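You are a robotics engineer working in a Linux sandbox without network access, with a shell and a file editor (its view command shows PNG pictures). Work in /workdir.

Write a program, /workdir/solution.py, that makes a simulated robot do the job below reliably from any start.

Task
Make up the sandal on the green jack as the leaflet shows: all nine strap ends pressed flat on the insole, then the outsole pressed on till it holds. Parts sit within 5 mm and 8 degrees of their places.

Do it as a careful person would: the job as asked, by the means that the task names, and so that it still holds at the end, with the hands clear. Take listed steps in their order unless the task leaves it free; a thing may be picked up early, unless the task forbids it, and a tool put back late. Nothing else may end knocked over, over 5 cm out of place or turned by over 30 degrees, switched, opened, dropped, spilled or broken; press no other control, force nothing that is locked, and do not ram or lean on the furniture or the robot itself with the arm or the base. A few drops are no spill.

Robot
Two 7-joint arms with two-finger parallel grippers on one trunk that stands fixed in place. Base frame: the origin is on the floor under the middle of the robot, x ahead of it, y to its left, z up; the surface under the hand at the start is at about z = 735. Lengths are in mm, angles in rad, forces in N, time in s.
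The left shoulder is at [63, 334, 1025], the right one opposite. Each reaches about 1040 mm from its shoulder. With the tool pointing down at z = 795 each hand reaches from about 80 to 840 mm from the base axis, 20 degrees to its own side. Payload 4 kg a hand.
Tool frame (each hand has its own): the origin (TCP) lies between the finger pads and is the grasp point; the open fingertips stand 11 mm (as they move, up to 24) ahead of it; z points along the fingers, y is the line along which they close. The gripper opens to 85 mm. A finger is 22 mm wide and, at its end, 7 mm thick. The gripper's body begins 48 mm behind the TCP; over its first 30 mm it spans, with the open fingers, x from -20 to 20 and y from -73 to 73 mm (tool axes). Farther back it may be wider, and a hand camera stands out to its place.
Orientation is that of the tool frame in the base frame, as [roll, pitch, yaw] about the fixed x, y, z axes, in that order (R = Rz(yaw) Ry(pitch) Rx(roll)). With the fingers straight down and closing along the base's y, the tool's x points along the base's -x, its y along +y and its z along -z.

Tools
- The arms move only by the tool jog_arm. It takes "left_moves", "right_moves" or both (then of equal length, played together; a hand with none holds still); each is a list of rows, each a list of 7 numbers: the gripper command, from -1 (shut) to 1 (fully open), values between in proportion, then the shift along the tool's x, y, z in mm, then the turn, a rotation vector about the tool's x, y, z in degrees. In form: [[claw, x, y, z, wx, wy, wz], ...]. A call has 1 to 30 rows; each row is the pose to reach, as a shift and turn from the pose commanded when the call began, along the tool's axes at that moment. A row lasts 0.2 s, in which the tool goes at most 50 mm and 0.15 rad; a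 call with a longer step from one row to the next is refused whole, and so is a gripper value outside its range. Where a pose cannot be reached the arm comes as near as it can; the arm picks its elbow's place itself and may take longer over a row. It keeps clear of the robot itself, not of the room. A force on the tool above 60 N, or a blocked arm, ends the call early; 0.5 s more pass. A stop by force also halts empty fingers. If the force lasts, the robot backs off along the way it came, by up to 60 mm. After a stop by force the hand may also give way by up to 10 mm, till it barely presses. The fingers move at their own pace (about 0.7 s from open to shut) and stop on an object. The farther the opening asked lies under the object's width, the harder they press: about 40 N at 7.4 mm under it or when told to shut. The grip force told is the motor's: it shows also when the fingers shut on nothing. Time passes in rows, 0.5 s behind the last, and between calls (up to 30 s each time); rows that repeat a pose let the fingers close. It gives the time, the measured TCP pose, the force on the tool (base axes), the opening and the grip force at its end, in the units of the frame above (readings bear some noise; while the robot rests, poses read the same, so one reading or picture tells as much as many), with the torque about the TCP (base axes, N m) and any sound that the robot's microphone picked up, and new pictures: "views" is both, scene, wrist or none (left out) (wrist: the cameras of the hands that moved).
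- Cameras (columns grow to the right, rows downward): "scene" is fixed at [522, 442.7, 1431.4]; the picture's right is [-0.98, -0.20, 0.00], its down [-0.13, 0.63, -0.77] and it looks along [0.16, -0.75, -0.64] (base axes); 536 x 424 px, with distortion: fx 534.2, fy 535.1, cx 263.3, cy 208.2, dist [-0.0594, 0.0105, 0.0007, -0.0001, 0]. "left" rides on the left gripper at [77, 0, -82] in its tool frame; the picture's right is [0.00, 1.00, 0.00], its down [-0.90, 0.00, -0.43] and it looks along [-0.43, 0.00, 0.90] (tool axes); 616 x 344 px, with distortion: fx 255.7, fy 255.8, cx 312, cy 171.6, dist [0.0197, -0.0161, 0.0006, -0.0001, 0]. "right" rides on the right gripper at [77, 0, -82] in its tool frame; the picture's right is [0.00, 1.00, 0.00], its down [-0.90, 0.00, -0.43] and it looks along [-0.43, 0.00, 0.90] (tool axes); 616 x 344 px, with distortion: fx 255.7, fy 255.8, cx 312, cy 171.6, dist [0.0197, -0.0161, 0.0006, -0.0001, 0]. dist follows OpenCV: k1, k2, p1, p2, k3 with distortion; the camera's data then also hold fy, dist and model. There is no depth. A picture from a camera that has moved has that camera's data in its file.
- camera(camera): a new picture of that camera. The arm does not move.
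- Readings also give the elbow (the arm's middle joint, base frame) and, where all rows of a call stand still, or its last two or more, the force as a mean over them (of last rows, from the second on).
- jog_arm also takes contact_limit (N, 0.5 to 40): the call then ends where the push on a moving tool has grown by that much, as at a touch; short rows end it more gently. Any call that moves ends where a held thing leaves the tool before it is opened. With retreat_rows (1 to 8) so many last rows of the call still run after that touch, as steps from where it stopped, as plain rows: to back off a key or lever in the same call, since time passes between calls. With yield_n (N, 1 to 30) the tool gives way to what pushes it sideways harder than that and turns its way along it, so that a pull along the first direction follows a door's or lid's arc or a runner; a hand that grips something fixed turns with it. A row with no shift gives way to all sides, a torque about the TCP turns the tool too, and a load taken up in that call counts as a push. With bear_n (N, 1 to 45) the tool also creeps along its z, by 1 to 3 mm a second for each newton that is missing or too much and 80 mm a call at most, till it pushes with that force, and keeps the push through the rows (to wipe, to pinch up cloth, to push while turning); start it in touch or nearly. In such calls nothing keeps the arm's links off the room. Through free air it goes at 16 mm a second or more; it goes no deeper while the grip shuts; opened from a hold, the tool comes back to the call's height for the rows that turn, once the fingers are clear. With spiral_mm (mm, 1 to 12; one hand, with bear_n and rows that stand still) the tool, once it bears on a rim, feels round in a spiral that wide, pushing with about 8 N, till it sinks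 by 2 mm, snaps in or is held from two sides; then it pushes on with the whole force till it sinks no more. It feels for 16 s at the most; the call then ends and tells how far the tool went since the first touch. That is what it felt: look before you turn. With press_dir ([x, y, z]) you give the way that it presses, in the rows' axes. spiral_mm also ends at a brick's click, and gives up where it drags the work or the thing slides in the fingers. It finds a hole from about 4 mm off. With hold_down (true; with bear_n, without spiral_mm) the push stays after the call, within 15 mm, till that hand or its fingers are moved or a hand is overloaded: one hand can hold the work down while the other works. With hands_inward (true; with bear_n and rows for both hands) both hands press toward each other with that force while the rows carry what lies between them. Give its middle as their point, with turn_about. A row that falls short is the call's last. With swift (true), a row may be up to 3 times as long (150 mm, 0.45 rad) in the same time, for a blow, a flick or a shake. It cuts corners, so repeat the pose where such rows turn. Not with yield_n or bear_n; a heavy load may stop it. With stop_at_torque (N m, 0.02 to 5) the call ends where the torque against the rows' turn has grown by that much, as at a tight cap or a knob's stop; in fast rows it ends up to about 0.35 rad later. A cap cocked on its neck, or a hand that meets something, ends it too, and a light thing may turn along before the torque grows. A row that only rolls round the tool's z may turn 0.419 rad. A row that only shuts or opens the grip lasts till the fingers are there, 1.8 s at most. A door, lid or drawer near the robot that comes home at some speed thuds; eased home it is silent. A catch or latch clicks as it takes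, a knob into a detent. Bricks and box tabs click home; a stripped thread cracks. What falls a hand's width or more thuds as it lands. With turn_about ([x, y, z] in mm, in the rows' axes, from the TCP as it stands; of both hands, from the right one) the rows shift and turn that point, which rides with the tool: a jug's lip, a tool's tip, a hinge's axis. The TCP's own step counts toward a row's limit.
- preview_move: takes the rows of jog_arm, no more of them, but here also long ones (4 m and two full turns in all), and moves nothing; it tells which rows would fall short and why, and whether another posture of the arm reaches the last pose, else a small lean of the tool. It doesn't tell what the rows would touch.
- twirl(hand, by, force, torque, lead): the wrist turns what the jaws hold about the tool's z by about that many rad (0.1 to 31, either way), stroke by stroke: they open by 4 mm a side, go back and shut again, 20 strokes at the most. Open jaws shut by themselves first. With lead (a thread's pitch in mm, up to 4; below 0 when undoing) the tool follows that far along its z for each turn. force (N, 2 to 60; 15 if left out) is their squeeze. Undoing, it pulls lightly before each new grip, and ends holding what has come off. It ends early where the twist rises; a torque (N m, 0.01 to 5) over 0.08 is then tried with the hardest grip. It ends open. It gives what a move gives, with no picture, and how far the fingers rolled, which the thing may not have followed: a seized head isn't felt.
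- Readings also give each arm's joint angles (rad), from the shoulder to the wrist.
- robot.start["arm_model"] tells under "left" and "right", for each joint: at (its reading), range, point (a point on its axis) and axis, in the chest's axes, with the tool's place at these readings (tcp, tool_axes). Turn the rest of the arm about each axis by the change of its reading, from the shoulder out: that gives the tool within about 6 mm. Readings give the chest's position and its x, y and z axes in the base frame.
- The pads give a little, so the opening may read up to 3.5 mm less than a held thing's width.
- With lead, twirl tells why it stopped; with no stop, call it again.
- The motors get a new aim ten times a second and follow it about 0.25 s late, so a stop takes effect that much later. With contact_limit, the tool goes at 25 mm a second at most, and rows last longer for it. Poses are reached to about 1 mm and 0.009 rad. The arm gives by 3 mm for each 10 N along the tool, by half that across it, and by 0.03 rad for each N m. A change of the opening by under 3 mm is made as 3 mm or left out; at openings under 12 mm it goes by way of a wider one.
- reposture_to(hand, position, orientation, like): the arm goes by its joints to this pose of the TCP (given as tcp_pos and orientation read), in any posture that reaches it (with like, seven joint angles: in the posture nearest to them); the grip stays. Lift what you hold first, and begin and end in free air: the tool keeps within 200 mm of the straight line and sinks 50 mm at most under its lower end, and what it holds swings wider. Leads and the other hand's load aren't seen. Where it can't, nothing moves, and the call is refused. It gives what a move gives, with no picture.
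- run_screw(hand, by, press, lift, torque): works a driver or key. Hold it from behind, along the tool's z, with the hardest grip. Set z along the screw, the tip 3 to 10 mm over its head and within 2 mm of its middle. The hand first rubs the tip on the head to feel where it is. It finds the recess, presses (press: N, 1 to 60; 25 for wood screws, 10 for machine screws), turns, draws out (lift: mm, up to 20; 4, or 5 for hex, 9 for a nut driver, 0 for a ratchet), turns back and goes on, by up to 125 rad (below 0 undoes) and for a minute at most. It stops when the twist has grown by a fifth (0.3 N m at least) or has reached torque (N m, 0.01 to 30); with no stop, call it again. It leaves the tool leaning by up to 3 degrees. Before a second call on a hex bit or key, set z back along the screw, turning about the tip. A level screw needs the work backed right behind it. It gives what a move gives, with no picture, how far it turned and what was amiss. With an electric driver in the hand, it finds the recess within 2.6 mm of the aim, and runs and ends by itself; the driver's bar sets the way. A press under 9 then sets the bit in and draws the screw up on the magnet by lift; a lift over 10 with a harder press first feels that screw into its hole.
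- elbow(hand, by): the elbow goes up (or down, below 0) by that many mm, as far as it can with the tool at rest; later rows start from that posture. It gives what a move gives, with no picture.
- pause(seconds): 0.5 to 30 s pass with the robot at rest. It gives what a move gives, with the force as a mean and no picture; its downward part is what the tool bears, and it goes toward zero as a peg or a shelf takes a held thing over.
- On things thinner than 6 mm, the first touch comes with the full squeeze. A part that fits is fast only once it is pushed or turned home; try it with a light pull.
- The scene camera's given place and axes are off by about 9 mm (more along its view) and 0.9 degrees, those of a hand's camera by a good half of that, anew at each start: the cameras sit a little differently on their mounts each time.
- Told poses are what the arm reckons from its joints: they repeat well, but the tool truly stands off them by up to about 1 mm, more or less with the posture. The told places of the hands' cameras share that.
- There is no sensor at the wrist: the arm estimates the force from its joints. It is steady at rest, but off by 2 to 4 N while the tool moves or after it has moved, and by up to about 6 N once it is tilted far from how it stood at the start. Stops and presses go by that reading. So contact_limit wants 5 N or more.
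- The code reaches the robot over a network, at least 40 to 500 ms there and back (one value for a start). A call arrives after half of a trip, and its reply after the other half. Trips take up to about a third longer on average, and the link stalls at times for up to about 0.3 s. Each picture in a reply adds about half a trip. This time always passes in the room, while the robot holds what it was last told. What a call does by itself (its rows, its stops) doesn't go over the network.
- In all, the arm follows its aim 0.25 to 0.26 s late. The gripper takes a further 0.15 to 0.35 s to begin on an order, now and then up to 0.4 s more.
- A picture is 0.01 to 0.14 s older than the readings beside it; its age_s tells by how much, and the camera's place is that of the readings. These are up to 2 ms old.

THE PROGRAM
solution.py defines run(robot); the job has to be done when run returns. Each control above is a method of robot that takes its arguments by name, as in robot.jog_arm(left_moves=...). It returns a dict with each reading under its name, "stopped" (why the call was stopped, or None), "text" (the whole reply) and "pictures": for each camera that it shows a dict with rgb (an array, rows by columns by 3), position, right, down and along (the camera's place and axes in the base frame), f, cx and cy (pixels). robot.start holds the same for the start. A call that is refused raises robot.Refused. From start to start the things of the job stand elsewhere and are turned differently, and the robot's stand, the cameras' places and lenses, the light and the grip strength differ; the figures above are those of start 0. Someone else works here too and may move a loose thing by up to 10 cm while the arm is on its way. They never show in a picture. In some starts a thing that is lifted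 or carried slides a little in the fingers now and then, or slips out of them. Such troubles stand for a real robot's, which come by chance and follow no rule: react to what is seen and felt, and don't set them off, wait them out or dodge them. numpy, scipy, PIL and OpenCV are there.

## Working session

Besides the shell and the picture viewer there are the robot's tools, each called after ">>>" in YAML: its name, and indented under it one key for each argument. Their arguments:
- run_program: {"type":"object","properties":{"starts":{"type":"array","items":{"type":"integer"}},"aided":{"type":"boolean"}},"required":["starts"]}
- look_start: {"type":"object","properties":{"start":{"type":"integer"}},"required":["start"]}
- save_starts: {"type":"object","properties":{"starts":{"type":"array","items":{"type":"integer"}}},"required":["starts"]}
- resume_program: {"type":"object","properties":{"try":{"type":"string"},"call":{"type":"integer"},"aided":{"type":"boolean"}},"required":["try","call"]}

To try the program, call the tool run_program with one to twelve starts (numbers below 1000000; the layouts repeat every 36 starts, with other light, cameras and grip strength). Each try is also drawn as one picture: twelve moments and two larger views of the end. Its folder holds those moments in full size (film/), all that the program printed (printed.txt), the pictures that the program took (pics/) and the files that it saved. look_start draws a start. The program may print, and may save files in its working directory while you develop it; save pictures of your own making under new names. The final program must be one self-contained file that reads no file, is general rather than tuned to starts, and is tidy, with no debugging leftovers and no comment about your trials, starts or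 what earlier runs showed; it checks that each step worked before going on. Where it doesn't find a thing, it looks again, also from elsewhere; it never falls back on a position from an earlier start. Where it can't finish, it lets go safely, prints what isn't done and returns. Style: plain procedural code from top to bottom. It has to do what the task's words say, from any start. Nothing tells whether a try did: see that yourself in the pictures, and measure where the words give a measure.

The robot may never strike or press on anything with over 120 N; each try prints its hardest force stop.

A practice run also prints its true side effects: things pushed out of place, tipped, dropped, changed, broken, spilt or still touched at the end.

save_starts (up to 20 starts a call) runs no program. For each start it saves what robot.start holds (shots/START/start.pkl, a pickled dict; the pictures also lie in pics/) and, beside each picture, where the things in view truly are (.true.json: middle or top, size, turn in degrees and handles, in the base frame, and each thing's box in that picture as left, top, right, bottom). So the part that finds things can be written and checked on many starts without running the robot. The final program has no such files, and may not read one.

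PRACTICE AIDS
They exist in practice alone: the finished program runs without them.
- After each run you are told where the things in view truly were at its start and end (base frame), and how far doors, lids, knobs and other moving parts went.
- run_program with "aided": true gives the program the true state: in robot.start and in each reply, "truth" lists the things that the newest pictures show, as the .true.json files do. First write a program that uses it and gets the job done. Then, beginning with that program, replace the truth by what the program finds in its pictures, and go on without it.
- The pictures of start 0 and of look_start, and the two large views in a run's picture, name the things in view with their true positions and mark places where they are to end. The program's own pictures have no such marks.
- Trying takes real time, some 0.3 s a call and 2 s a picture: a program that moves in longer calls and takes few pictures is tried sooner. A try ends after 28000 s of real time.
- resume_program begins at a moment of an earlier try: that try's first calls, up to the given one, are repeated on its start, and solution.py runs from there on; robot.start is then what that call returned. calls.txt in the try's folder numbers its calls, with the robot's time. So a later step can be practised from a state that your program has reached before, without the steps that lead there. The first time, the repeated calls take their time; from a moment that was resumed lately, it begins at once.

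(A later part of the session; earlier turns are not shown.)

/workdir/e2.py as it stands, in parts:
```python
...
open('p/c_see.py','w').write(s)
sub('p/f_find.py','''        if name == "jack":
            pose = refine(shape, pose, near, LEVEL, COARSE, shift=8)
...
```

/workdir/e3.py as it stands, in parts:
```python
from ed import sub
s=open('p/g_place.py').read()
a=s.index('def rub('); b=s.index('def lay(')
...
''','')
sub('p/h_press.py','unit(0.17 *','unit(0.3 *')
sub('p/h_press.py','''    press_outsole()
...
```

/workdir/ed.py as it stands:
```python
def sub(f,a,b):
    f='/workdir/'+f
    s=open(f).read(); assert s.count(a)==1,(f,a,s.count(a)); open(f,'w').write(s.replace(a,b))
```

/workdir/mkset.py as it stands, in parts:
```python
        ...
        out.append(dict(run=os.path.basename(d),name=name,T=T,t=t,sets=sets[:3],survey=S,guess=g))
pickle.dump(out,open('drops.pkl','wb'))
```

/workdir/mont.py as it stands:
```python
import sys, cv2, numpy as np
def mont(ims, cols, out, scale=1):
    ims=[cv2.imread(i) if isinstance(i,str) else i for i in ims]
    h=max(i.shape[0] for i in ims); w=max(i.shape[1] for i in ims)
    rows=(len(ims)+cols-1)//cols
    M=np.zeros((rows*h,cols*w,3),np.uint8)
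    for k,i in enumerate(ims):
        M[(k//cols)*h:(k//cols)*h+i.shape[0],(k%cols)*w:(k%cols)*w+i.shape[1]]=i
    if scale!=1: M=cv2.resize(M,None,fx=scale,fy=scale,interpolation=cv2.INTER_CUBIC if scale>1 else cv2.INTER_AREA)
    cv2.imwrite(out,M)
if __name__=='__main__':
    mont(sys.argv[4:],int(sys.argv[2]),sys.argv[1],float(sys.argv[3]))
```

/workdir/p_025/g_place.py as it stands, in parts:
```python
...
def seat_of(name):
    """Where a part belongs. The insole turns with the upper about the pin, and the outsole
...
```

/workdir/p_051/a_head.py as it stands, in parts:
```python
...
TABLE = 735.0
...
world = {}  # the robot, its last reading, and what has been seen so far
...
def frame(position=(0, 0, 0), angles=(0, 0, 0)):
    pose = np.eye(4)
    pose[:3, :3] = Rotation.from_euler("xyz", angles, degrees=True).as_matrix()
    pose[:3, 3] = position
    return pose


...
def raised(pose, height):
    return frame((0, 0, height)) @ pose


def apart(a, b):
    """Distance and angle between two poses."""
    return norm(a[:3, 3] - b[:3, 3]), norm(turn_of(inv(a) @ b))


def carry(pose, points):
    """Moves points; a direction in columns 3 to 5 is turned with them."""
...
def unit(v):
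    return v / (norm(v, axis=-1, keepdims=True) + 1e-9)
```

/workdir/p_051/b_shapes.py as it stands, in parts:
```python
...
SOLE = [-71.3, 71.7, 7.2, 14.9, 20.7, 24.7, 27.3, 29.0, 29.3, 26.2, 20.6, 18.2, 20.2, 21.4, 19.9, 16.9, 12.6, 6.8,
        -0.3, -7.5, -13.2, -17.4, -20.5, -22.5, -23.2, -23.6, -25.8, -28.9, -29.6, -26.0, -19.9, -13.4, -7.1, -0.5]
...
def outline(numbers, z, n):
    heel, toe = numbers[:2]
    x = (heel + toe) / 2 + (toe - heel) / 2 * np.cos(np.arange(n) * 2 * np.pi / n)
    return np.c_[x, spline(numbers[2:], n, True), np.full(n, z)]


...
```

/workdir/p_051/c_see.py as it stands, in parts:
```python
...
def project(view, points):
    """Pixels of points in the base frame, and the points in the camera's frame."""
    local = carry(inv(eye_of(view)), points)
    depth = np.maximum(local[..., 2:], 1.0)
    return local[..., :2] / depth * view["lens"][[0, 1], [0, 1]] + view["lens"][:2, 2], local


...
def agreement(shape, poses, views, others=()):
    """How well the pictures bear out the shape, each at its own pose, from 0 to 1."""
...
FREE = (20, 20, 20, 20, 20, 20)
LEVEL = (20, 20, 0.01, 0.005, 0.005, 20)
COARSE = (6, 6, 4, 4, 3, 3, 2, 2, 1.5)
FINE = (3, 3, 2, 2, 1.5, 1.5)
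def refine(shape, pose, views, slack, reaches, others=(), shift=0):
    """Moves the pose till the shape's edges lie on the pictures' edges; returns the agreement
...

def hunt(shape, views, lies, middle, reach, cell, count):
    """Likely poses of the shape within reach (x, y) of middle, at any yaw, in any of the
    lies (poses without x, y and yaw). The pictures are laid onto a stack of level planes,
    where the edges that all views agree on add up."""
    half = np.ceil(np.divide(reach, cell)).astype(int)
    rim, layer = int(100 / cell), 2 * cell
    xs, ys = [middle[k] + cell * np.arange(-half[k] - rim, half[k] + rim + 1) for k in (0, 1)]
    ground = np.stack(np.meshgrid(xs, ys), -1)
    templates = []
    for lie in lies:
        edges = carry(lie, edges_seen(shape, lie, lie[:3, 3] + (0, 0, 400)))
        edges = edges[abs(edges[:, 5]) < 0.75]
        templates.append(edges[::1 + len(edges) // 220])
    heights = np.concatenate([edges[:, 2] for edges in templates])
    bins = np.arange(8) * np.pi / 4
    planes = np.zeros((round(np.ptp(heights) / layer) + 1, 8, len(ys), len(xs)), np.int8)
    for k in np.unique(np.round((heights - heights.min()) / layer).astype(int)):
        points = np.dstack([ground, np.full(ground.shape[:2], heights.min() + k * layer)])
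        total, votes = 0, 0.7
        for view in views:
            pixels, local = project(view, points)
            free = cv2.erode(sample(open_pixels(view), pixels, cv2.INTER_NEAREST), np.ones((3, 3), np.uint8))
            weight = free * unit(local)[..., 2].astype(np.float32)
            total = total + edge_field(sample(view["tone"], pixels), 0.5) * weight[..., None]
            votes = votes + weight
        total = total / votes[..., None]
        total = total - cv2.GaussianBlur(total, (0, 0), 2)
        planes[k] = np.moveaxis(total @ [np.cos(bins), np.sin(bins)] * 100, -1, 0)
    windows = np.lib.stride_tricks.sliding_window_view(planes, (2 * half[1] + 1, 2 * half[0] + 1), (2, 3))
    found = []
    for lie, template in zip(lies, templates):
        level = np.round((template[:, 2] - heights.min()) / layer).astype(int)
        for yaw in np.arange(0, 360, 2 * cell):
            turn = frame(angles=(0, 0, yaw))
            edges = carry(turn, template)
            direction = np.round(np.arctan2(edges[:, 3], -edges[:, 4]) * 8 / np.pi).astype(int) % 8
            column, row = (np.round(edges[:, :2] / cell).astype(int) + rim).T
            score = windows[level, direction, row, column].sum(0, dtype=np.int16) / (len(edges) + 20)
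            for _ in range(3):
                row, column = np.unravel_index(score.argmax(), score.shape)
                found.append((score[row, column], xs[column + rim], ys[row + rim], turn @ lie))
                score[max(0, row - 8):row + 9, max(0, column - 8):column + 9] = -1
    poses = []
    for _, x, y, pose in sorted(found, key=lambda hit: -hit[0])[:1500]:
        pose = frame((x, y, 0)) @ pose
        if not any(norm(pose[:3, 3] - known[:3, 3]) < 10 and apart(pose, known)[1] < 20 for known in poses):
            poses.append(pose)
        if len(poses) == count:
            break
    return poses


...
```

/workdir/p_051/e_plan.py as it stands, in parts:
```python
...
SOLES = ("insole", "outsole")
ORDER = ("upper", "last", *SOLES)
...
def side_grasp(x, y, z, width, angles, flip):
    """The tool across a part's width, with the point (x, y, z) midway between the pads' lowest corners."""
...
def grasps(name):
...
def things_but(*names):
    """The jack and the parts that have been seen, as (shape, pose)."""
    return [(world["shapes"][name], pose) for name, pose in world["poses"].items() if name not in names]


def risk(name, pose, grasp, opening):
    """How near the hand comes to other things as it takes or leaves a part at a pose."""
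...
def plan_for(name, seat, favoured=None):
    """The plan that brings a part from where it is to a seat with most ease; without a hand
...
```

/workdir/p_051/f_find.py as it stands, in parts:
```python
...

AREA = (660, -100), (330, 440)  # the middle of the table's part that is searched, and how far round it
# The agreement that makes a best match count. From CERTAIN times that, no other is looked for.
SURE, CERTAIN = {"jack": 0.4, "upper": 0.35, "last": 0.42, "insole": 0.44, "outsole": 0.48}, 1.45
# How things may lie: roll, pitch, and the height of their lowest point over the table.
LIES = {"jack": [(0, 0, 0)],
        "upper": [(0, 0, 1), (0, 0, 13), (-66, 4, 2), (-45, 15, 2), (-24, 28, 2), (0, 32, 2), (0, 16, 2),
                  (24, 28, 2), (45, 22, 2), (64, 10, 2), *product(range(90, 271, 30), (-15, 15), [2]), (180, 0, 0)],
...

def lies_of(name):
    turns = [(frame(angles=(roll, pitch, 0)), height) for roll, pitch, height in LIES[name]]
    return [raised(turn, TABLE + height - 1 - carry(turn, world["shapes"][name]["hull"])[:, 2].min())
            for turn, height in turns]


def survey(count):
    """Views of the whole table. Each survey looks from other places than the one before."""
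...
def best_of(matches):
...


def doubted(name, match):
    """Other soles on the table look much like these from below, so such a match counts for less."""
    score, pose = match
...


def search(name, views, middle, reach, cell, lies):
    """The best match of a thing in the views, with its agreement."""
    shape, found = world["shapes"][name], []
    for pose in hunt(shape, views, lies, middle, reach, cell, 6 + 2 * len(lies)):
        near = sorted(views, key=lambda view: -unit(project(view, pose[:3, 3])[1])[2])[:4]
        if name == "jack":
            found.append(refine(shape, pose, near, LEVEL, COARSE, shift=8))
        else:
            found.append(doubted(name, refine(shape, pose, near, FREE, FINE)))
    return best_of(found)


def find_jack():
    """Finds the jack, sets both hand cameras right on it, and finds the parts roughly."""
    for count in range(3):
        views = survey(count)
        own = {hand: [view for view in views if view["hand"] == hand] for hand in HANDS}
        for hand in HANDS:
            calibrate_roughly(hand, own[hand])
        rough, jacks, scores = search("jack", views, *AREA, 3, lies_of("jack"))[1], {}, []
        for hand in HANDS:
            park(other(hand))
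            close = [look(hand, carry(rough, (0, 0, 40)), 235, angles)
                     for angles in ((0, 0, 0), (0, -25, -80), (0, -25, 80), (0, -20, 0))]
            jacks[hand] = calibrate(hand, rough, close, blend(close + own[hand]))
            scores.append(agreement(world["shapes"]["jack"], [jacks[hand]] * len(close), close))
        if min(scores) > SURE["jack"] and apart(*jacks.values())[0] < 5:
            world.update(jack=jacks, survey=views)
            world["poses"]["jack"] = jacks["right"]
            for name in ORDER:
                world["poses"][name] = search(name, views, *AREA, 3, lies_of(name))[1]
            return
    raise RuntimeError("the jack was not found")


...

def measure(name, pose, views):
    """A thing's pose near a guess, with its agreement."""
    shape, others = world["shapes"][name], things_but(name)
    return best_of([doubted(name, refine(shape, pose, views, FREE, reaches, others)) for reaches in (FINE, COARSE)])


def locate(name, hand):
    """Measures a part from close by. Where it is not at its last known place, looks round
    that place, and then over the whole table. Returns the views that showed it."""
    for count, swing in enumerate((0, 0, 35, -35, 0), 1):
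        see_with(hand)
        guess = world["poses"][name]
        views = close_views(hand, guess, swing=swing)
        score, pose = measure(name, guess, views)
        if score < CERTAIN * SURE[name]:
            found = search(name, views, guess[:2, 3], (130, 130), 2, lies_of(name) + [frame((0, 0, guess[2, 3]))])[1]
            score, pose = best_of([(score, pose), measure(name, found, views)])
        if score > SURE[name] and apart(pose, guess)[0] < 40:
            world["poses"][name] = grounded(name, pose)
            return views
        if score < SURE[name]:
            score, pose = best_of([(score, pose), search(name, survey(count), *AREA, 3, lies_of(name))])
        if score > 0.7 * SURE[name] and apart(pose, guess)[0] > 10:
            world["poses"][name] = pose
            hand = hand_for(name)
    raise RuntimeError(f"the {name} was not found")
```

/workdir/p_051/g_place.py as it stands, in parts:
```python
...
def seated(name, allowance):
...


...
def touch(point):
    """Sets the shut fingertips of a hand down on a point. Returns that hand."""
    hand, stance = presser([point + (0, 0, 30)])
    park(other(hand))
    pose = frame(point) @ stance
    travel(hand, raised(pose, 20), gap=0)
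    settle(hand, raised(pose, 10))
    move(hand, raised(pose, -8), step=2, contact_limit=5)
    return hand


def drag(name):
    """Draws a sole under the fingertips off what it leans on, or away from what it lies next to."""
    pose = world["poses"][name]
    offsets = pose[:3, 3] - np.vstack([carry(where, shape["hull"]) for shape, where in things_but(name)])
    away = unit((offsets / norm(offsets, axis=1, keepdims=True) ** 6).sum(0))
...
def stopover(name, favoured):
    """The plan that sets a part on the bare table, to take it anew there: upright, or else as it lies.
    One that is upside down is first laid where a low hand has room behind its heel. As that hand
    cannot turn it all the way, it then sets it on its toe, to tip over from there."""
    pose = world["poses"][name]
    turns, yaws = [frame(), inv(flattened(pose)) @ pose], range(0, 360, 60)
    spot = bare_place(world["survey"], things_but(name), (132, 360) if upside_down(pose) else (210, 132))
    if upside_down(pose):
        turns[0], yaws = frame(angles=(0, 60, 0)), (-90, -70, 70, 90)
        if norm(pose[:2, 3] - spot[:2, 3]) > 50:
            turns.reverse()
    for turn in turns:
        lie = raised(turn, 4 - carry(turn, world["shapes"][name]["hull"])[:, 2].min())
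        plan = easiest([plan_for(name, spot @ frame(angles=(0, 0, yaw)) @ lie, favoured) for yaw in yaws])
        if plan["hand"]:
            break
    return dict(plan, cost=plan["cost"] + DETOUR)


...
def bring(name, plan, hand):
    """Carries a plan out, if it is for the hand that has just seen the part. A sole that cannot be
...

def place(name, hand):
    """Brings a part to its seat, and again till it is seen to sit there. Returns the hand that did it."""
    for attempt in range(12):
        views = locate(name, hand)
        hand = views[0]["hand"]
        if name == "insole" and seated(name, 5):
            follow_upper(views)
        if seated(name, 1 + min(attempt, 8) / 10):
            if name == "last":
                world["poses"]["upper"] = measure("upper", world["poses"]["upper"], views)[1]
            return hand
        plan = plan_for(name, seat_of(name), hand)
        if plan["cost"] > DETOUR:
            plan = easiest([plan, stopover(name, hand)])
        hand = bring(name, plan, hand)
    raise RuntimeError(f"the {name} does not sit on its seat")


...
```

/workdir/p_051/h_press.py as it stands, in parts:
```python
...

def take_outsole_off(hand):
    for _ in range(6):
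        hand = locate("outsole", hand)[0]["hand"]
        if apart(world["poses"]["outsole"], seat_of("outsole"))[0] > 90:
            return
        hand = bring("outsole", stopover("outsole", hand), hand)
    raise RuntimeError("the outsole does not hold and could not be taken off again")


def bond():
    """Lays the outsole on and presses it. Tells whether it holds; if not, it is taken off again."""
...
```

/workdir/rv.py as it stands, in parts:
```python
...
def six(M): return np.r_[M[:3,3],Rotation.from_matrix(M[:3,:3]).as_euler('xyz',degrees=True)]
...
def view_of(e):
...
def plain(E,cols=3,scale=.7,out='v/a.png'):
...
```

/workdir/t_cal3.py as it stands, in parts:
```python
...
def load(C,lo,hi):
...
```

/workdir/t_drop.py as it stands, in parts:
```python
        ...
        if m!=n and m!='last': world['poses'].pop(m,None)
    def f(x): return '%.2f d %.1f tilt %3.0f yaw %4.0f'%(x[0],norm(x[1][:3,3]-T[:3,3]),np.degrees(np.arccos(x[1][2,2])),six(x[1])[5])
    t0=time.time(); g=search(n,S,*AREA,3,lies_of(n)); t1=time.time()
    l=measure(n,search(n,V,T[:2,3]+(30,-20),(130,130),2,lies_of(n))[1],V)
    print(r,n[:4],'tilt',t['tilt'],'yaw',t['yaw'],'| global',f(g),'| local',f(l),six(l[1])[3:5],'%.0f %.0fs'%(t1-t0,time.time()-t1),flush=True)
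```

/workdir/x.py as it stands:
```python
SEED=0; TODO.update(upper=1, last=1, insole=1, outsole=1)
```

```bash
cd /workdir && sed -n 28,66p p/c_see.py
```

```text
    return local[..., :2] / depth * view["lens"][[0, 1], [0, 1]] + view["lens"][:2, 2], local


def fingertip(gap):
    """How far the fingertips stand ahead of the TCP at an opening."""
    return np.interp(gap, [0, 14, 27, 42, 60, 72, 85], [24.0, 23.9, 23.2, 21.6, 18.6, 15.6, 11.4])


def finger_boxes(gap):
    """Each finger's pad, its back and its link, as boxes in the tool frame."""
    y, z = gap / 2, fingertip(gap)
    boxes = [(-11, 11, y, y + 7.5, z - 38, z), (-8, 8, y + 2, y + 12, z - 45, z - 4),
             (-14, 14, y + 1, y + 32, z - 70, z - 39)]
    return boxes + [(x0, x1, -y1, -y0, z0, z1) for x0, x1, y0, y1, z0, z1 in boxes]


def open_pixels(view):
    """The pixels that no finger covers."""
    key = world["mount_error"][view["hand"]].tobytes()
    if view.get("key") != key:
        free = np.zeros(view["tone"].shape[:2], np.uint8)
        free[3:-3, 3:-3] = 1
        for box in finger_boxes(view["gap"]):
            corners = np.stack(np.meshgrid(box[:2], box[2:4], box[4:]), -1).reshape(-1, 3)
            hull = cv2.convexHull(project(view, carry(view["tool"], corners))[0].astype(np.int32))
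            cv2.fillConvexPoly(free, hull, 0)
        view.update(key=key, free=cv2.erode(free, np.ones((7, 7), np.uint8)))
    return view["free"]


def sample(image, pixels, method=cv2.INTER_LINEAR):
    pixels = np.asarray(pixels, np.float32)
    if pixels.ndim == 2:
        return sample(image, pixels[None], method)[0] if len(pixels) else image[0, :0]
    return cv2.remap(image, pixels, None, method, borderMode=cv2.BORDER_CONSTANT)


def in_sight(points, eye, things):
    """Which points the eye sees past the things, given as (shape, pose)."""
```

```bash
cd /workdir && export OMP_NUM_THREADS=1 OPENBLAS_NUM_THREADS=1 && python - <<'E'
from ed import sub
sub('p/c_see.py','''def hunt(shape, views, lies, middle, reach, cell, count):
    """Likely poses of the shape within reach (x, y) of middle, at any yaw, in any of the
    lies (poses without x, y and yaw). The pictures are laid onto a stack of level planes,
    where the edges that all views agree on add up."""
    half = np.ceil(np.divide(reach, cell)).astype(int)
    rim, layer = int(100 / cell), 2 * cell
''','''def hunt(shape, views, lies, middle, reach, cell, count):
    """Likely poses of the shape within reach (x, y and upward) of middle, at any yaw, in any
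    of the lies (poses without x, y and yaw). The pictures are laid onto a stack of level
    planes, where the edges that all views agree on add up."""
    rim, layer = int(100 / cell), 2 * cell
    half = np.ceil(np.divide(reach, (cell, cell, layer))).astype(int)
''')
sub('p/c_see.py','''    planes = np.zeros((round(np.ptp(heights) / layer) + 1, 8, len(ys), len(xs)), np.int8)
    for k in np.unique(np.round((heights - heights.min()) / layer).astype(int)):
''','''    planes = np.zeros((round(np.ptp(heights) / layer) + half[2] + 1, 8, len(ys), len(xs)), np.int8)
    for k in range(len(planes)):
''')
sub('p/c_see.py','''    windows = np.lib.stride_tricks.sliding_window_view(planes, (2 * half[1] + 1, 2 * half[0] + 1), (2, 3))
''','''    windows = np.lib.stride_tricks.sliding_window_view(planes, half[::-1] * (1, 2, 2) + 1, (0, 2, 3))
''')
sub('p/c_see.py','''                row, column = np.unravel_index(score.argmax(), score.shape)
                found.append((score[row, column], xs[column + rim], ys[row + rim], turn @ lie))
                score[max(0, row - 8):row + 9, max(0, column - 8):column + 9] = -1
    poses = []
    for _, x, y, pose in sorted(found, key=lambda hit: -hit[0])[:1500]:
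        pose = frame((x, y, 0)) @ pose
''','''                up, row, column = np.unravel_index(score.argmax(), score.shape)
                found.append((score[up, row, column], (xs[column + rim], ys[row + rim], up * layer), turn @ lie))
                score[:, max(0, row - 8):row + 9, max(0, column - 8):column + 9] = -1
    poses = []
    for _, shift, pose in sorted(found, key=lambda hit: -hit[0])[:1500]:
        pose = frame(shift) @ pose
''')
E
cat > t_any.py <<'E'
from rv import *
D=pickle.load(open('drops.pkl','rb'))
def anylies(name):
    turns=[frame(angles=(r,p,0)) for r in range(0,360,15) for p in range(-36,37,12)]
    return [raised(t,TABLE-carry(t,world['shapes'][name]['hull'])[:,2].min()) for t in turns]
cell=float(sys.argv[2])
for i,k in [(10,1),(25,0),(29,0),(37,1),(38,0),(16,0),(28,0),(12,0),(13,3),(31,0)][int(sys.argv[1])::2]:
    d=D[i]; n=d['name']; T=d['T']; V=[view_of(e) for e in d['sets'][k]]; sh=world['shapes'][n]
    def f(x): return '%.2f d %.1f tilt %3.0f yaw %4.0f'%(x[0],norm(x[1][:3,3]-T[:3,3]),np.degrees(np.arccos(x[1][2,2])),six(x[1])[5])
    t0=time.time(); H=hunt(sh,V,anylies(n),d['guess'][k][:2,3],(130,130,120),cell,60); t1=time.time()
    R=[refine(sh,P,V,FREE,COARSE,things_but(n)) for P in H]; j=int(np.argmax([r[0] for r in R]))
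    near=[(q,round(R[q][0],2)) for q,P in enumerate(H) if norm(P[:3,3]-T[:3,3])<15 and abs((six(P)[5]-six(T)[5]+180)%360-180)<20]
    print(i,n,'tilt',d['t']['tilt'],'yaw',d['t']['yaw'],'true',f(measure(n,T,V)),'| any',j,f(R[j]),str(near[:4]).replace('np.float64',''),'%.0f %.0fs'%(t1-t0,time.time()-t1),flush=True)
E
(python t_any.py 0 4 > o0.txt 2>&1 &  python t_any.py 1 4 > o1.txt 2>&1; wait); cat o0.txt o1.txt
```

```text
10 upper tilt 34 yaw -18.0 true 0.59 d 2.1 tilt  34 yaw  -18 | any 0 0.59 d 2.3 tilt  34 yaw  -18 [(0, (0.59)), (1, (0.29)), (25, (0.38)), (58, (0.17))] 19 6s
29 upper tilt 78 yaw 161.0 true 0.52 d 1.3 tilt  79 yaw  161 | any 1 0.50 d 1.7 tilt  78 yaw  161 [(1, (0.5))] 20 5s
38 upper tilt 69 yaw 95.0 true 0.53 d 2.4 tilt  69 yaw   94 | any 1 0.51 d 2.3 tilt  68 yaw   94 [(0, (0.34)), (1, (0.51)), (2, (0.15))] 17 6s
28 insole tilt 17 yaw -14.0 true 0.28 d 0.5 tilt   4 yaw  -16 | any 1 0.41 d 173.2 tilt  91 yaw  -80 [] 14 3s
Traceback (most recent call last):
  File "/workdir/t_any.py", line 8, in <module>
    d=D[i]; n=d['name']; T=d['T']; V=[view_of(e) for e in d['sets'][k]]; sh=world['shapes'][n]
                                                          ~~~~~~~~~^^^
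IndexError: list index out of range
25 upper tilt 165 yaw -9.0 true 0.52 d 0.8 tilt 166 yaw   -9 | any 1 0.50 d 0.5 tilt 166 yaw  -10 [(1, (0.5)), (6, (0.2)), (11, (0.32)), (17, (0.21))] 19 5s
37 upper tilt 69 yaw -100.0 true 0.51 d 1.2 tilt  70 yaw -100 | any 1 0.36 d 5.8 tilt  76 yaw  -98 [(1, (0.36))] 20 5s
16 outsole tilt 169 yaw 126.0 true 0.37 d 3.4 tilt   6 yaw  127 | any 0 0.84 d 1.0 tilt 168 yaw  126 [(0, (0.84)), (1, (0.83)), (2, (0.31)), (14, (0.39))] 13 2s
12 insole tilt 139 yaw -161.0 true 0.04 d 0.4 tilt   3 yaw -164 | any 45 0.33 d 183.7 tilt 124 yaw  113 [] 12 2s
31 last tilt 12 yaw 2.0 true 0.46 d 0.7 tilt   9 yaw    2 | any 0 0.51 d 0.6 tilt  14 yaw    1 [(0, (0.51))] 16 3s
```

```bash
cd /workdir && export OMP_NUM_THREADS=1 OPENBLAS_NUM_THREADS=1 && sed -i 's/for p in range(-36,37,12)\]/for p in range(-36,37,12) if name not in SOLES or abs(np.cos(np.radians(r)))>.6]/; s/for i,k in \[.*\]\[int/for i,k in [(28,0),(12,0),(14,0),(23,0),(35,0),(21,0),(27,0),(34,0)][int/' t_any.py && (python t_any.py 0 4 > o0.txt 2>&1 &  python t_any.py 1 4 > o1.txt 2>&1; wait); cat o0.txt o1.txt; python - <<'E'
from rv import *
D=pickle.load(open('drops.pkl','rb'))
plain([e for i in (28,12,31) for e in D[i]['sets'][0]],3,.75)
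E
```

```text
28 insole tilt 17 yaw -14.0 true 0.28 d 0.5 tilt   4 yaw  -16 | any 42 0.26 d 143.8 tilt 142 yaw  -89 [] 9 3s
14 insole tilt 13 yaw 43.0 true 0.85 d 1.6 tilt  12 yaw   43 | any 4 0.85 d 1.5 tilt  12 yaw   43 [(0, (0.85)), (2, (0.85)), (4, (0.85)), (8, (0.85))] 14 3s
35 insole tilt 17 yaw -81.0 true 0.86 d 0.4 tilt  17 yaw  -81 | any 0 0.86 d 0.4 tilt  17 yaw  -81 [(0, (0.86)), (1, (0.86)), (2, (0.58)), (3, (0.86))] 9 3s
27 last tilt 77 yaw 43.0 true 0.21 d 5.0 tilt   6 yaw   38 | any 3 0.72 d 1.1 tilt  76 yaw   43 [(0, (0.57)), (3, (0.72)), (7, (0.52))] 19 3s
12 insole tilt 139 yaw -161.0 true 0.04 d 0.4 tilt   3 yaw -164 | any 9 0.59 d 39.8 tilt 132 yaw   64 [] 8 2s
23 insole tilt 16 yaw -91.0 true 0.81 d 1.4 tilt  17 yaw  -90 | any 4 0.81 d 1.5 tilt  17 yaw  -90 [(4, (0.81)), (11, (0.37)), (13, (0.8)), (14, (0.81))] 12 3s
21 outsole tilt 180 yaw 87.0 true 0.44 d 5.0 tilt  18 yaw   85 | any 0 0.80 d 3.7 tilt 179 yaw   87 [(0, (0.8)), (1, (0.72)), (3, (0.8)), (4, (0.38))] 12 2s
34 last tilt 75 yaw 22.0 true 0.21 d 2.6 tilt   4 yaw   24 | any 36 0.72 d 1.4 tilt  75 yaw   22 [(27, (0.34)), (36, (0.72))] 19 3s
```

View /workdir/v/a.png

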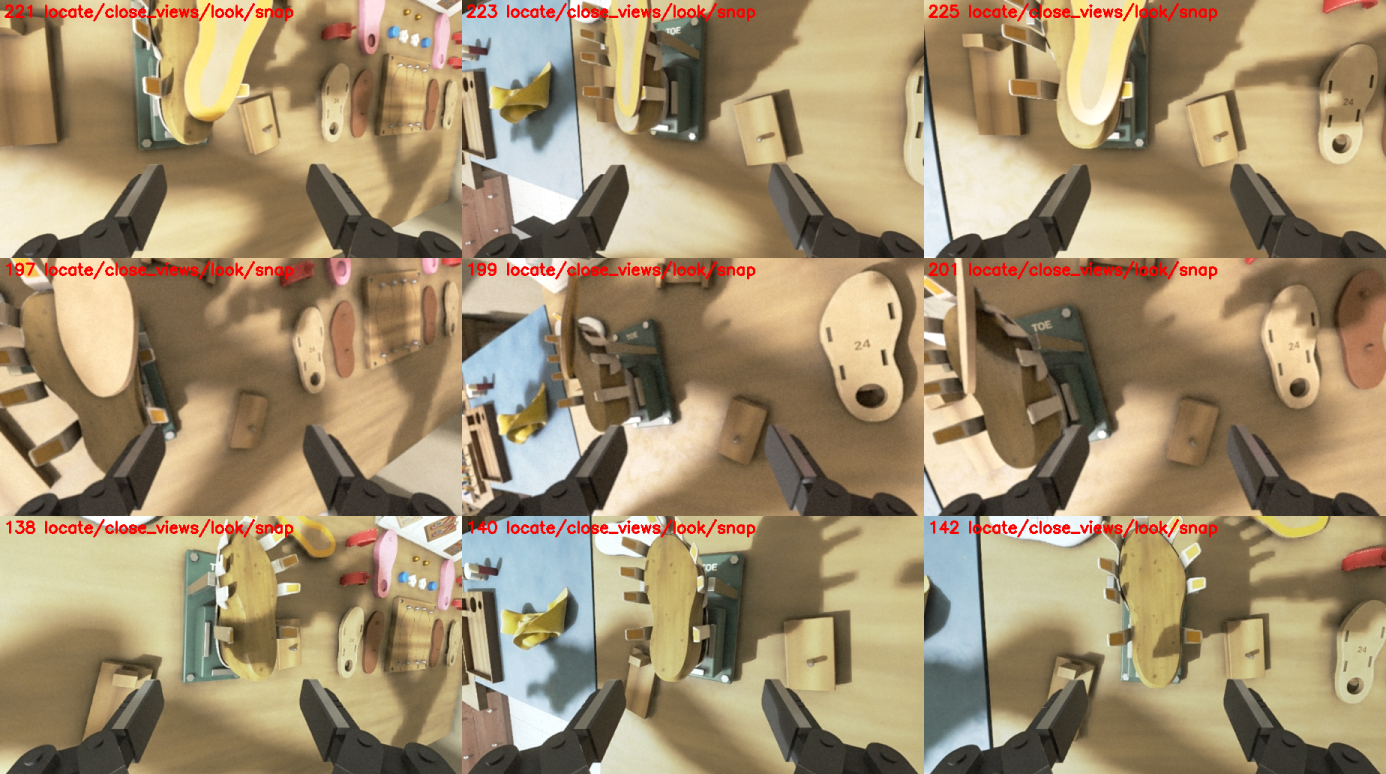

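```bash
cd /workdir && export OMP_NUM_THREADS=1 OPENBLAS_NUM_THREADS=1 && python - <<'E'
import glob,collections,numpy as np
S=collections.defaultdict(list);M=collections.defaultdict(list)
for f in glob.glob('runs/04[25]_*/log.txt')+glob.glob('runs/05[01]_*/log.txt'):
    seen=set()
    for l in open(f):
        w=l.split()
        if len(w)>4 and w[2]=='search' and w[3] not in seen: seen.add(w[3]); S[w[3]].append(float(w[4]))
        if len(w)>4 and w[2]=='measure' and float(w[4])>.3: M[w[3]].append(float(w[4]))
for n in S: print(n,sorted(S[n])[:14],np.median(S[n]),'| measure',sorted(M[n])[:10])
E
cat > t_any2.py <<'E'
from rv import *
D=pickle.load(open('drops.pkl','rb'))
def anylies(name):
    turns=[frame(angles=(r,p,0)) for r in range(0,360,15) for p in range(-36,37,12) if name not in SOLES or abs(np.cos(np.radians(r)))>.6]
    return [raised(t,TABLE-carry(t,world['shapes'][name]['hull'])[:,2].min()) for t in turns]
for i in [28,12,10,25,16,38,29,13][int(sys.argv[1])::2]:
    d=D[i]; n=d['name']; T=d['T']; V=[view_of(e) for e in d['survey']]; sh=world['shapes'][n]
    def f(x): return '%.2f d %.1f tilt %3.0f yaw %4.0f'%(x[0],norm(x[1][:3,3]-T[:3,3]),np.degrees(np.arccos(x[1][2,2])),six(x[1])[5])
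    t0=time.time(); H=hunt(sh,V,anylies(n),AREA[0],(*AREA[1],120),4,60); t1=time.time()
    R=[doubted(n,refine(sh,P,sorted(V,key=lambda v:-unit(project(v,P[:3,3])[1])[2])[:4],FREE,COARSE)) for P in H]; j=int(np.argmax([r[0] for r in R]))
    near=[(q,round(R[q][0],2)) for q,P in enumerate(H) if norm(P[:3,3]-T[:3,3])<15 and abs((six(P)[5]-six(T)[5]+180)%360-180)<20]
    print(i,n,'tilt',d['t']['tilt'],'yaw',d['t']['yaw'],'| any',j,f(R[j]),str(near[:4]).replace('np.float64',''),'%.0f %.0fs'%(t1-t0,time.time()-t1),flush=True)
E
(python t_any2.py 0 > o0.txt 2>&1 &  python t_any2.py 1 > o1.txt 2>&1; wait); cat o0.txt o1.txt
```

```text
jack [0.42, 0.46, 0.47, 0.5, 0.51, 0.51, 0.52, 0.55, 0.55, 0.56, 0.56, 0.57, 0.57, 0.6] 0.62 | measure []
upper [0.34, 0.37, 0.38, 0.39, 0.41, 0.41, 0.42, 0.43, 0.44, 0.44, 0.45, 0.46, 0.46, 0.48] 0.5 | measure [0.37, 0.38, 0.41, 0.43, 0.46, 0.46, 0.46, 0.47, 0.47, 0.47]
last [0.56, 0.57, 0.59, 0.65, 0.65, 0.66, 0.66, 0.67, 0.68, 0.68, 0.68, 0.68, 0.69, 0.69] 0.71 | measure [0.55, 0.56, 0.57, 0.58, 0.58, 0.58, 0.58, 0.59, 0.59, 0.59]
insole [0.86, 0.87, 0.88, 0.89, 0.9, 0.9, 0.9, 0.91, 0.91, 0.91, 0.91, 0.91, 0.91, 0.91] 0.92 | measure [0.34, 0.34, 0.34, 0.35, 0.37, 0.53, 0.54, 0.54, 0.54, 0.57]
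outsole [0.79, 0.8, 0.85, 0.86, 0.87, 0.9, 0.9, 0.9, 0.9, 0.91, 0.92, 0.92, 0.92, 0.92] 0.93 | measure [0.65, 0.74, 0.75, 0.84, 0.84, 0.84, 0.84, 0.84, 0.85, 0.85]
Still running in the background as job /tmp/bash_jobs.1000/ac81d8535d38 (pid 11262).
```

```bash
cd /workdir && cat o0.txt o1.txt; grep -H -E 'measure insole 0\.3' runs/04[25]_*/log.txt runs/05[01]_*/log.txt | sed 's/  */ /g' | cut -c1-190
```

```text
28 insole tilt 17 yaw -14.0 | any 0 0.72 d 1.0 tilt  17 yaw  -14 [(0, (0.72)), (6, (0.28)), (8, (0.15)), (11, (0.08))] 99 2s
10 upper tilt 34 yaw -18.0 | any 7 0.54 d 3.4 tilt  34 yaw  -18 [(7, (0.54))] 167 4s
16 outsole tilt 169 yaw 126.0 | any 0 0.67 d 1.8 tilt 169 yaw  126 [(0, (0.67)), (4, (0.28)), (5, (0.67)), (9, (0.35))] 85 1s
29 upper tilt 78 yaw 161.0 | any 0 0.49 d 1.5 tilt  78 yaw  161 [(0, (0.49))] 150 3s
12 insole tilt 139 yaw -161.0 | any 0 0.73 d 1.9 tilt 139 yaw -161 [(0, (0.73))] 98 2s
25 upper tilt 165 yaw -9.0 | any 0 0.35 d 52.2 tilt 176 yaw  171 [(1, (0.29)), (2, (0.32)), (10, (0.25))] 168 4s
38 upper tilt 69 yaw 95.0 | any 24 0.20 d 499.0 tilt 174 yaw  -10 [] 150 3s
13 upper tilt 67 yaw -104.0 | any 26 0.24 d 503.6 tilt 147 yaw -161 [] 158 4s
runs/042_start2034/log.txt:333 649s measure insole 0.37 rel [ 3.5 2.9 115.6 -3. -1.2 0.1] 
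runs/042_start2034/log.txt:397 764s measure insole 0.34 rel [ 4.6 4. 116.6 -0.2 -5.2 1.9] 
runs/042_start2034/log.txt:429 823s measure insole 0.34 rel [ 2.9 0.1 103.5 1.6 0.9 0.6] 
runs/042_start2034/log.txt:429 823s measure insole 0.34 rel [ 5.6 3.1 115.2 -2.2 1.4 -0.7] 
runs/042_start2034/log.txt:462 887s measure insole 0.35 rel [ 5.4 2.9 115.8 -5.1 -0. -0.6] 
```

```bash
cd /workdir && export OMP_NUM_THREADS=1 OPENBLAS_NUM_THREADS=1 && python - <<'E'
from ed import sub
f='p/f_find.py'
sub(f,'AREA = (660, -100), (330, 440)','AREA = (635, -100), (355, 440)')
sub(f,'''# How things may lie: roll, pitch, and the height of their lowest point over the table.
LIES = {"jack": [(0, 0, 0)],
        "upper":''','''# How parts mostly lie: roll, pitch, and the height of their lowest point over the table.
LIES = {"upper":''')
sub(f,'''def lies_of(name):
    turns = [(frame(angles=(roll, pitch, 0)), height) for roll, pitch, height in LIES[name]]
    return [raised(turn, TABLE + height - 1 - carry(turn, world["shapes"][name]["hull"])[:, 2].min())
            for turn, height in turns]
''','''def lying(name, turn, height):
    """The pose of a part that is turned so, with its lowest point at that height."""
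    return raised(turn, height - 1 - carry(turn, world["shapes"][name]["hull"])[:, 2].min())
''')
s=open(f).read()
a=s.index('def search('); b=s.index('def find_jack')
s=s[:a]+'''def facing(views, pose):
    """The four views that look most squarely at a pose."""
    return sorted(views, key=lambda view: -unit(project(view, pose[:3, 3])[1])[2])[:4]


def measure(name, pose, views):
    """A part's pose near a guess, with its agreement."""
    shape, others = world["shapes"][name], things_but(name)
    return best_of([doubted(name, refine(shape, pose, views, FREE, reaches, others)) for reaches in (FINE, COARSE)])


def search(name, views, middle, reach, best=None):
    """The best match of a part in the views, with its agreement. It is sought in its usual lies and, where those
    agree poorly, in any lie up to the work's height. Views from close by come with the best match so far."""
    shape, close = world["shapes"][name], best is not None
    rolls = [roll for roll in range(0, 360, 15) if name not in SOLES or not 45 < roll % 180 < 135]
    rounds = [(CERTAIN, LIES[name], 0, 2 if close else 3, FINE),
              (1.2 if close else 0.9, product(rolls, range(-36, 37, 12), [1]), 128, 4, COARSE)]
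    for enough, lies, rise, cell, reaches in rounds:
        if not best or best[0] < enough * SURE[name]:
            lies = [lying(name, frame(angles=(roll, pitch, 0)), TABLE + height) for roll, pitch, height in lies]
            _, found = best_of([doubted(name, refine(shape, pose, facing(views, pose), FREE, reaches))
                                for pose in hunt(shape, views, lies, middle, (*reach, rise), cell)])
            match = measure(name, found, facing(views, found))
            best = best_of([best or match, match])
    return best


'''+s[b:]
a=s.index('def measure(name, pose, views):\n    """A thing'); b=s.index('def locate')
s=s[:a]+s[b:]
open(f,'w').write(s)
sub(f,'''    for count in range(3):
        views = survey(count)
''','''    shape = world["shapes"]["jack"]
    for count in range(3):
        views = survey(count)
''')
sub(f,'''        rough, jacks, scores = search("jack", views, *AREA, 3, lies_of("jack"))[1], {}, []
''','''        _, rough = best_of([refine(shape, pose, facing(views, pose), LEVEL, COARSE, shift=8)
                            for pose in hunt(shape, views, [frame((0, 0, TABLE))], AREA[0], (*AREA[1], 0), 3)])
        jacks, scores = {}, []
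''')
sub(f,'agreement(world["shapes"]["jack"], [jacks','agreement(shape, [jacks')
sub(f,'search(name, views, *AREA, 3, lies_of(name))[1]','search(name, views, *AREA)[1]')
sub(f,'''        score, pose = measure(name, guess, views)
        if score < CERTAIN * SURE[name]:
            found = search(name, views, guess[:2, 3], (130, 130), 2, lies_of(name) + [frame((0, 0, guess[2, 3]))])[1]
            score, pose = best_of([(score, pose), measure(name, found, views)])
''','''        score, pose = search(name, views, guess[:2, 3], (130, 130), measure(name, guess, views))
''')
sub(f,'search(name, survey(count), *AREA, 3, lies_of(name))','search(name, survey(count), *AREA)')
sub('p/c_see.py','def hunt(shape, views, lies, middle, reach, cell, count):','def hunt(shape, views, lies, middle, reach, cell):')
sub('p/c_see.py','if len(poses) == count:','if len(poses) == min(70, 6 + 2 * len(lies)):')
sub('p/g_place.py','''        lie = raised(turn, 4 - carry(turn, world["shapes"][name]["hull"])[:, 2].min())
''','''        lie = lying(name, turn, 5)
''')
E
python - <<'E'
from rv import *
print(six(lying('jack',frame(),TABLE)))
D=pickle.load(open('drops.pkl','rb'))
d=D[31]; V=[view_of(e) for e in d['sets'][0]]
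st=pickle.load(open('shots/0/start.pkl','rb')); world.update(arm=st['arm_model'],chest=np.array(st['chest position']))
world.update(grasps={n:list(grasps(n)) for n in ORDER},failed={n:[] for n in ORDER})
s,P=search('last',V,d['guess'][0][:2,3],(130,130),measure('last',d['guess'][0],V)); world['poses']['last']=P
J=inv(world['poses']['jack']); print(s,six(J@P)); print(six(J@world['poses']['upper']))
m=measure('upper',world['poses']['upper'],V); print(m[0],six(J@m[1]))
for U in (world['poses']['upper'],m[1]):
  world['poses']['upper']=U
  for x in (-48,-52,-56):
    print(x,[round(float(risk('last',P,side_grasp(x,-1.5,13-.08*abs(p),45.9,(0,p,0),0),64)),1) for p in range(-50,41,10)])
print(outline(SOLE,0,64)[20:45:2])
E
```

```text
[  0.    0.  734.3   0.    0.    0. ]
0.5249111470240607 [ 9.3  0.9 88.1  9.9  8.6  4.9]
[ 7.1 -2.5 84.5  0.2  0.3  0.1]
0.18814320624995343 [ 7.3 -2.7 84.2 -0.3 -0.1 -0.6]
-48 [inf, inf, inf, inf, inf, inf, inf, inf, inf, inf]
-52 [2.6, inf, inf, inf, 2.4, 1.4, 2.6, 2.4, inf, inf]
-56 [0.0, 0.2, 1.0, 0.6, 0.0, 0.3, 1.3, 1.3, 2.4, inf]
-48 [inf, inf, inf, inf, inf, inf, inf, inf, inf, inf]
-52 [2.4, inf, inf, inf, 2.4, 1.3, 1.4, 2.2, inf, inf]
-56 [0.0, 0.2, 0.6, 0.6, 0.0, 0.4, 0.6, 1.0, 2.6, inf]
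[[-27.2  20.2   0. ]
 [-39.5  21.4   0. ]
 [-50.4  19.9   0. ]
 [-59.3  16.9   0. ]
 [-65.9  12.6   0. ]
 [-69.9   6.8   0. ]
 [-71.3  -0.3   0. ]
 [-69.9  -7.5   0. ]
 [-65.9 -13.2   0. ]
 [-59.3 -17.4   0. ]
 [-50.4 -20.5   0. ]
 [-39.5 -22.5   0. ]
 [-27.2 -23.2   0. ]]
```

```bash
cd /workdir && export OMP_NUM_THREADS=1 OPENBLAS_NUM_THREADS=1 && python - <<'E'
from ed import sub
sub('p/h_press.py','''def take_outsole_off(hand):
    for _ in range(6):
        hand = locate("outsole", hand)[0]["hand"]
        if apart(world["poses"]["outsole"], seat_of("outsole"))[0] > 90:
            return
        hand = bring("outsole", stopover("outsole", hand), hand)
    raise RuntimeError("the outsole does not hold and could not be taken off again")


''','')
sub('p/h_press.py','take_outsole_off(hand)','take_off("outsole", hand)')
f='p/g_place.py'
sub(f,'''def place(name, hand):
''','''def take_off(name, hand):
    """Lays a part that is on the jack aside."""
    for _ in range(6):
        hand = locate(name, hand)[0]["hand"]
        if apart(world["poses"][name], seat_of(name))[0] > 90:
            return
        hand = bring(name, stopover(name, hand), hand)
    raise RuntimeError(f"the {name} could not be taken off the jack again")


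def place(name, hand):
''')
sub(f,'''            return hand
        plan = plan_for(name, seat_of(name), hand)
''','''            return hand
        if name == "last" and attempt and locate("upper", hand) and not seated("upper", 2):
            take_off(name, hand)
            place("upper", hand)
            continue
        plan = plan_for(name, seat_of(name), hand)
''')
E
./mk.sh && python lint.py; ./mk.sh hook.py drop2.py x.py
```

```text
1567 solution.py
unused top ['run']
dups set()
edges_seen unused set() undefined set() shadows {'facing'}
run unused set() undefined {'trouble'} shadows set()
1690 solution.py
```

```bash
cd /workdir && sed -i 's/facing(views/aimed_at(views/g' p/f_find.py && ./mk.sh && python lint.py; ./mk.sh hook.py drop2.py x.py
```

```text
1567 solution.py
unused top ['run']
dups set()
run unused set() undefined {'trouble'} shadows set()
1690 solution.py
```

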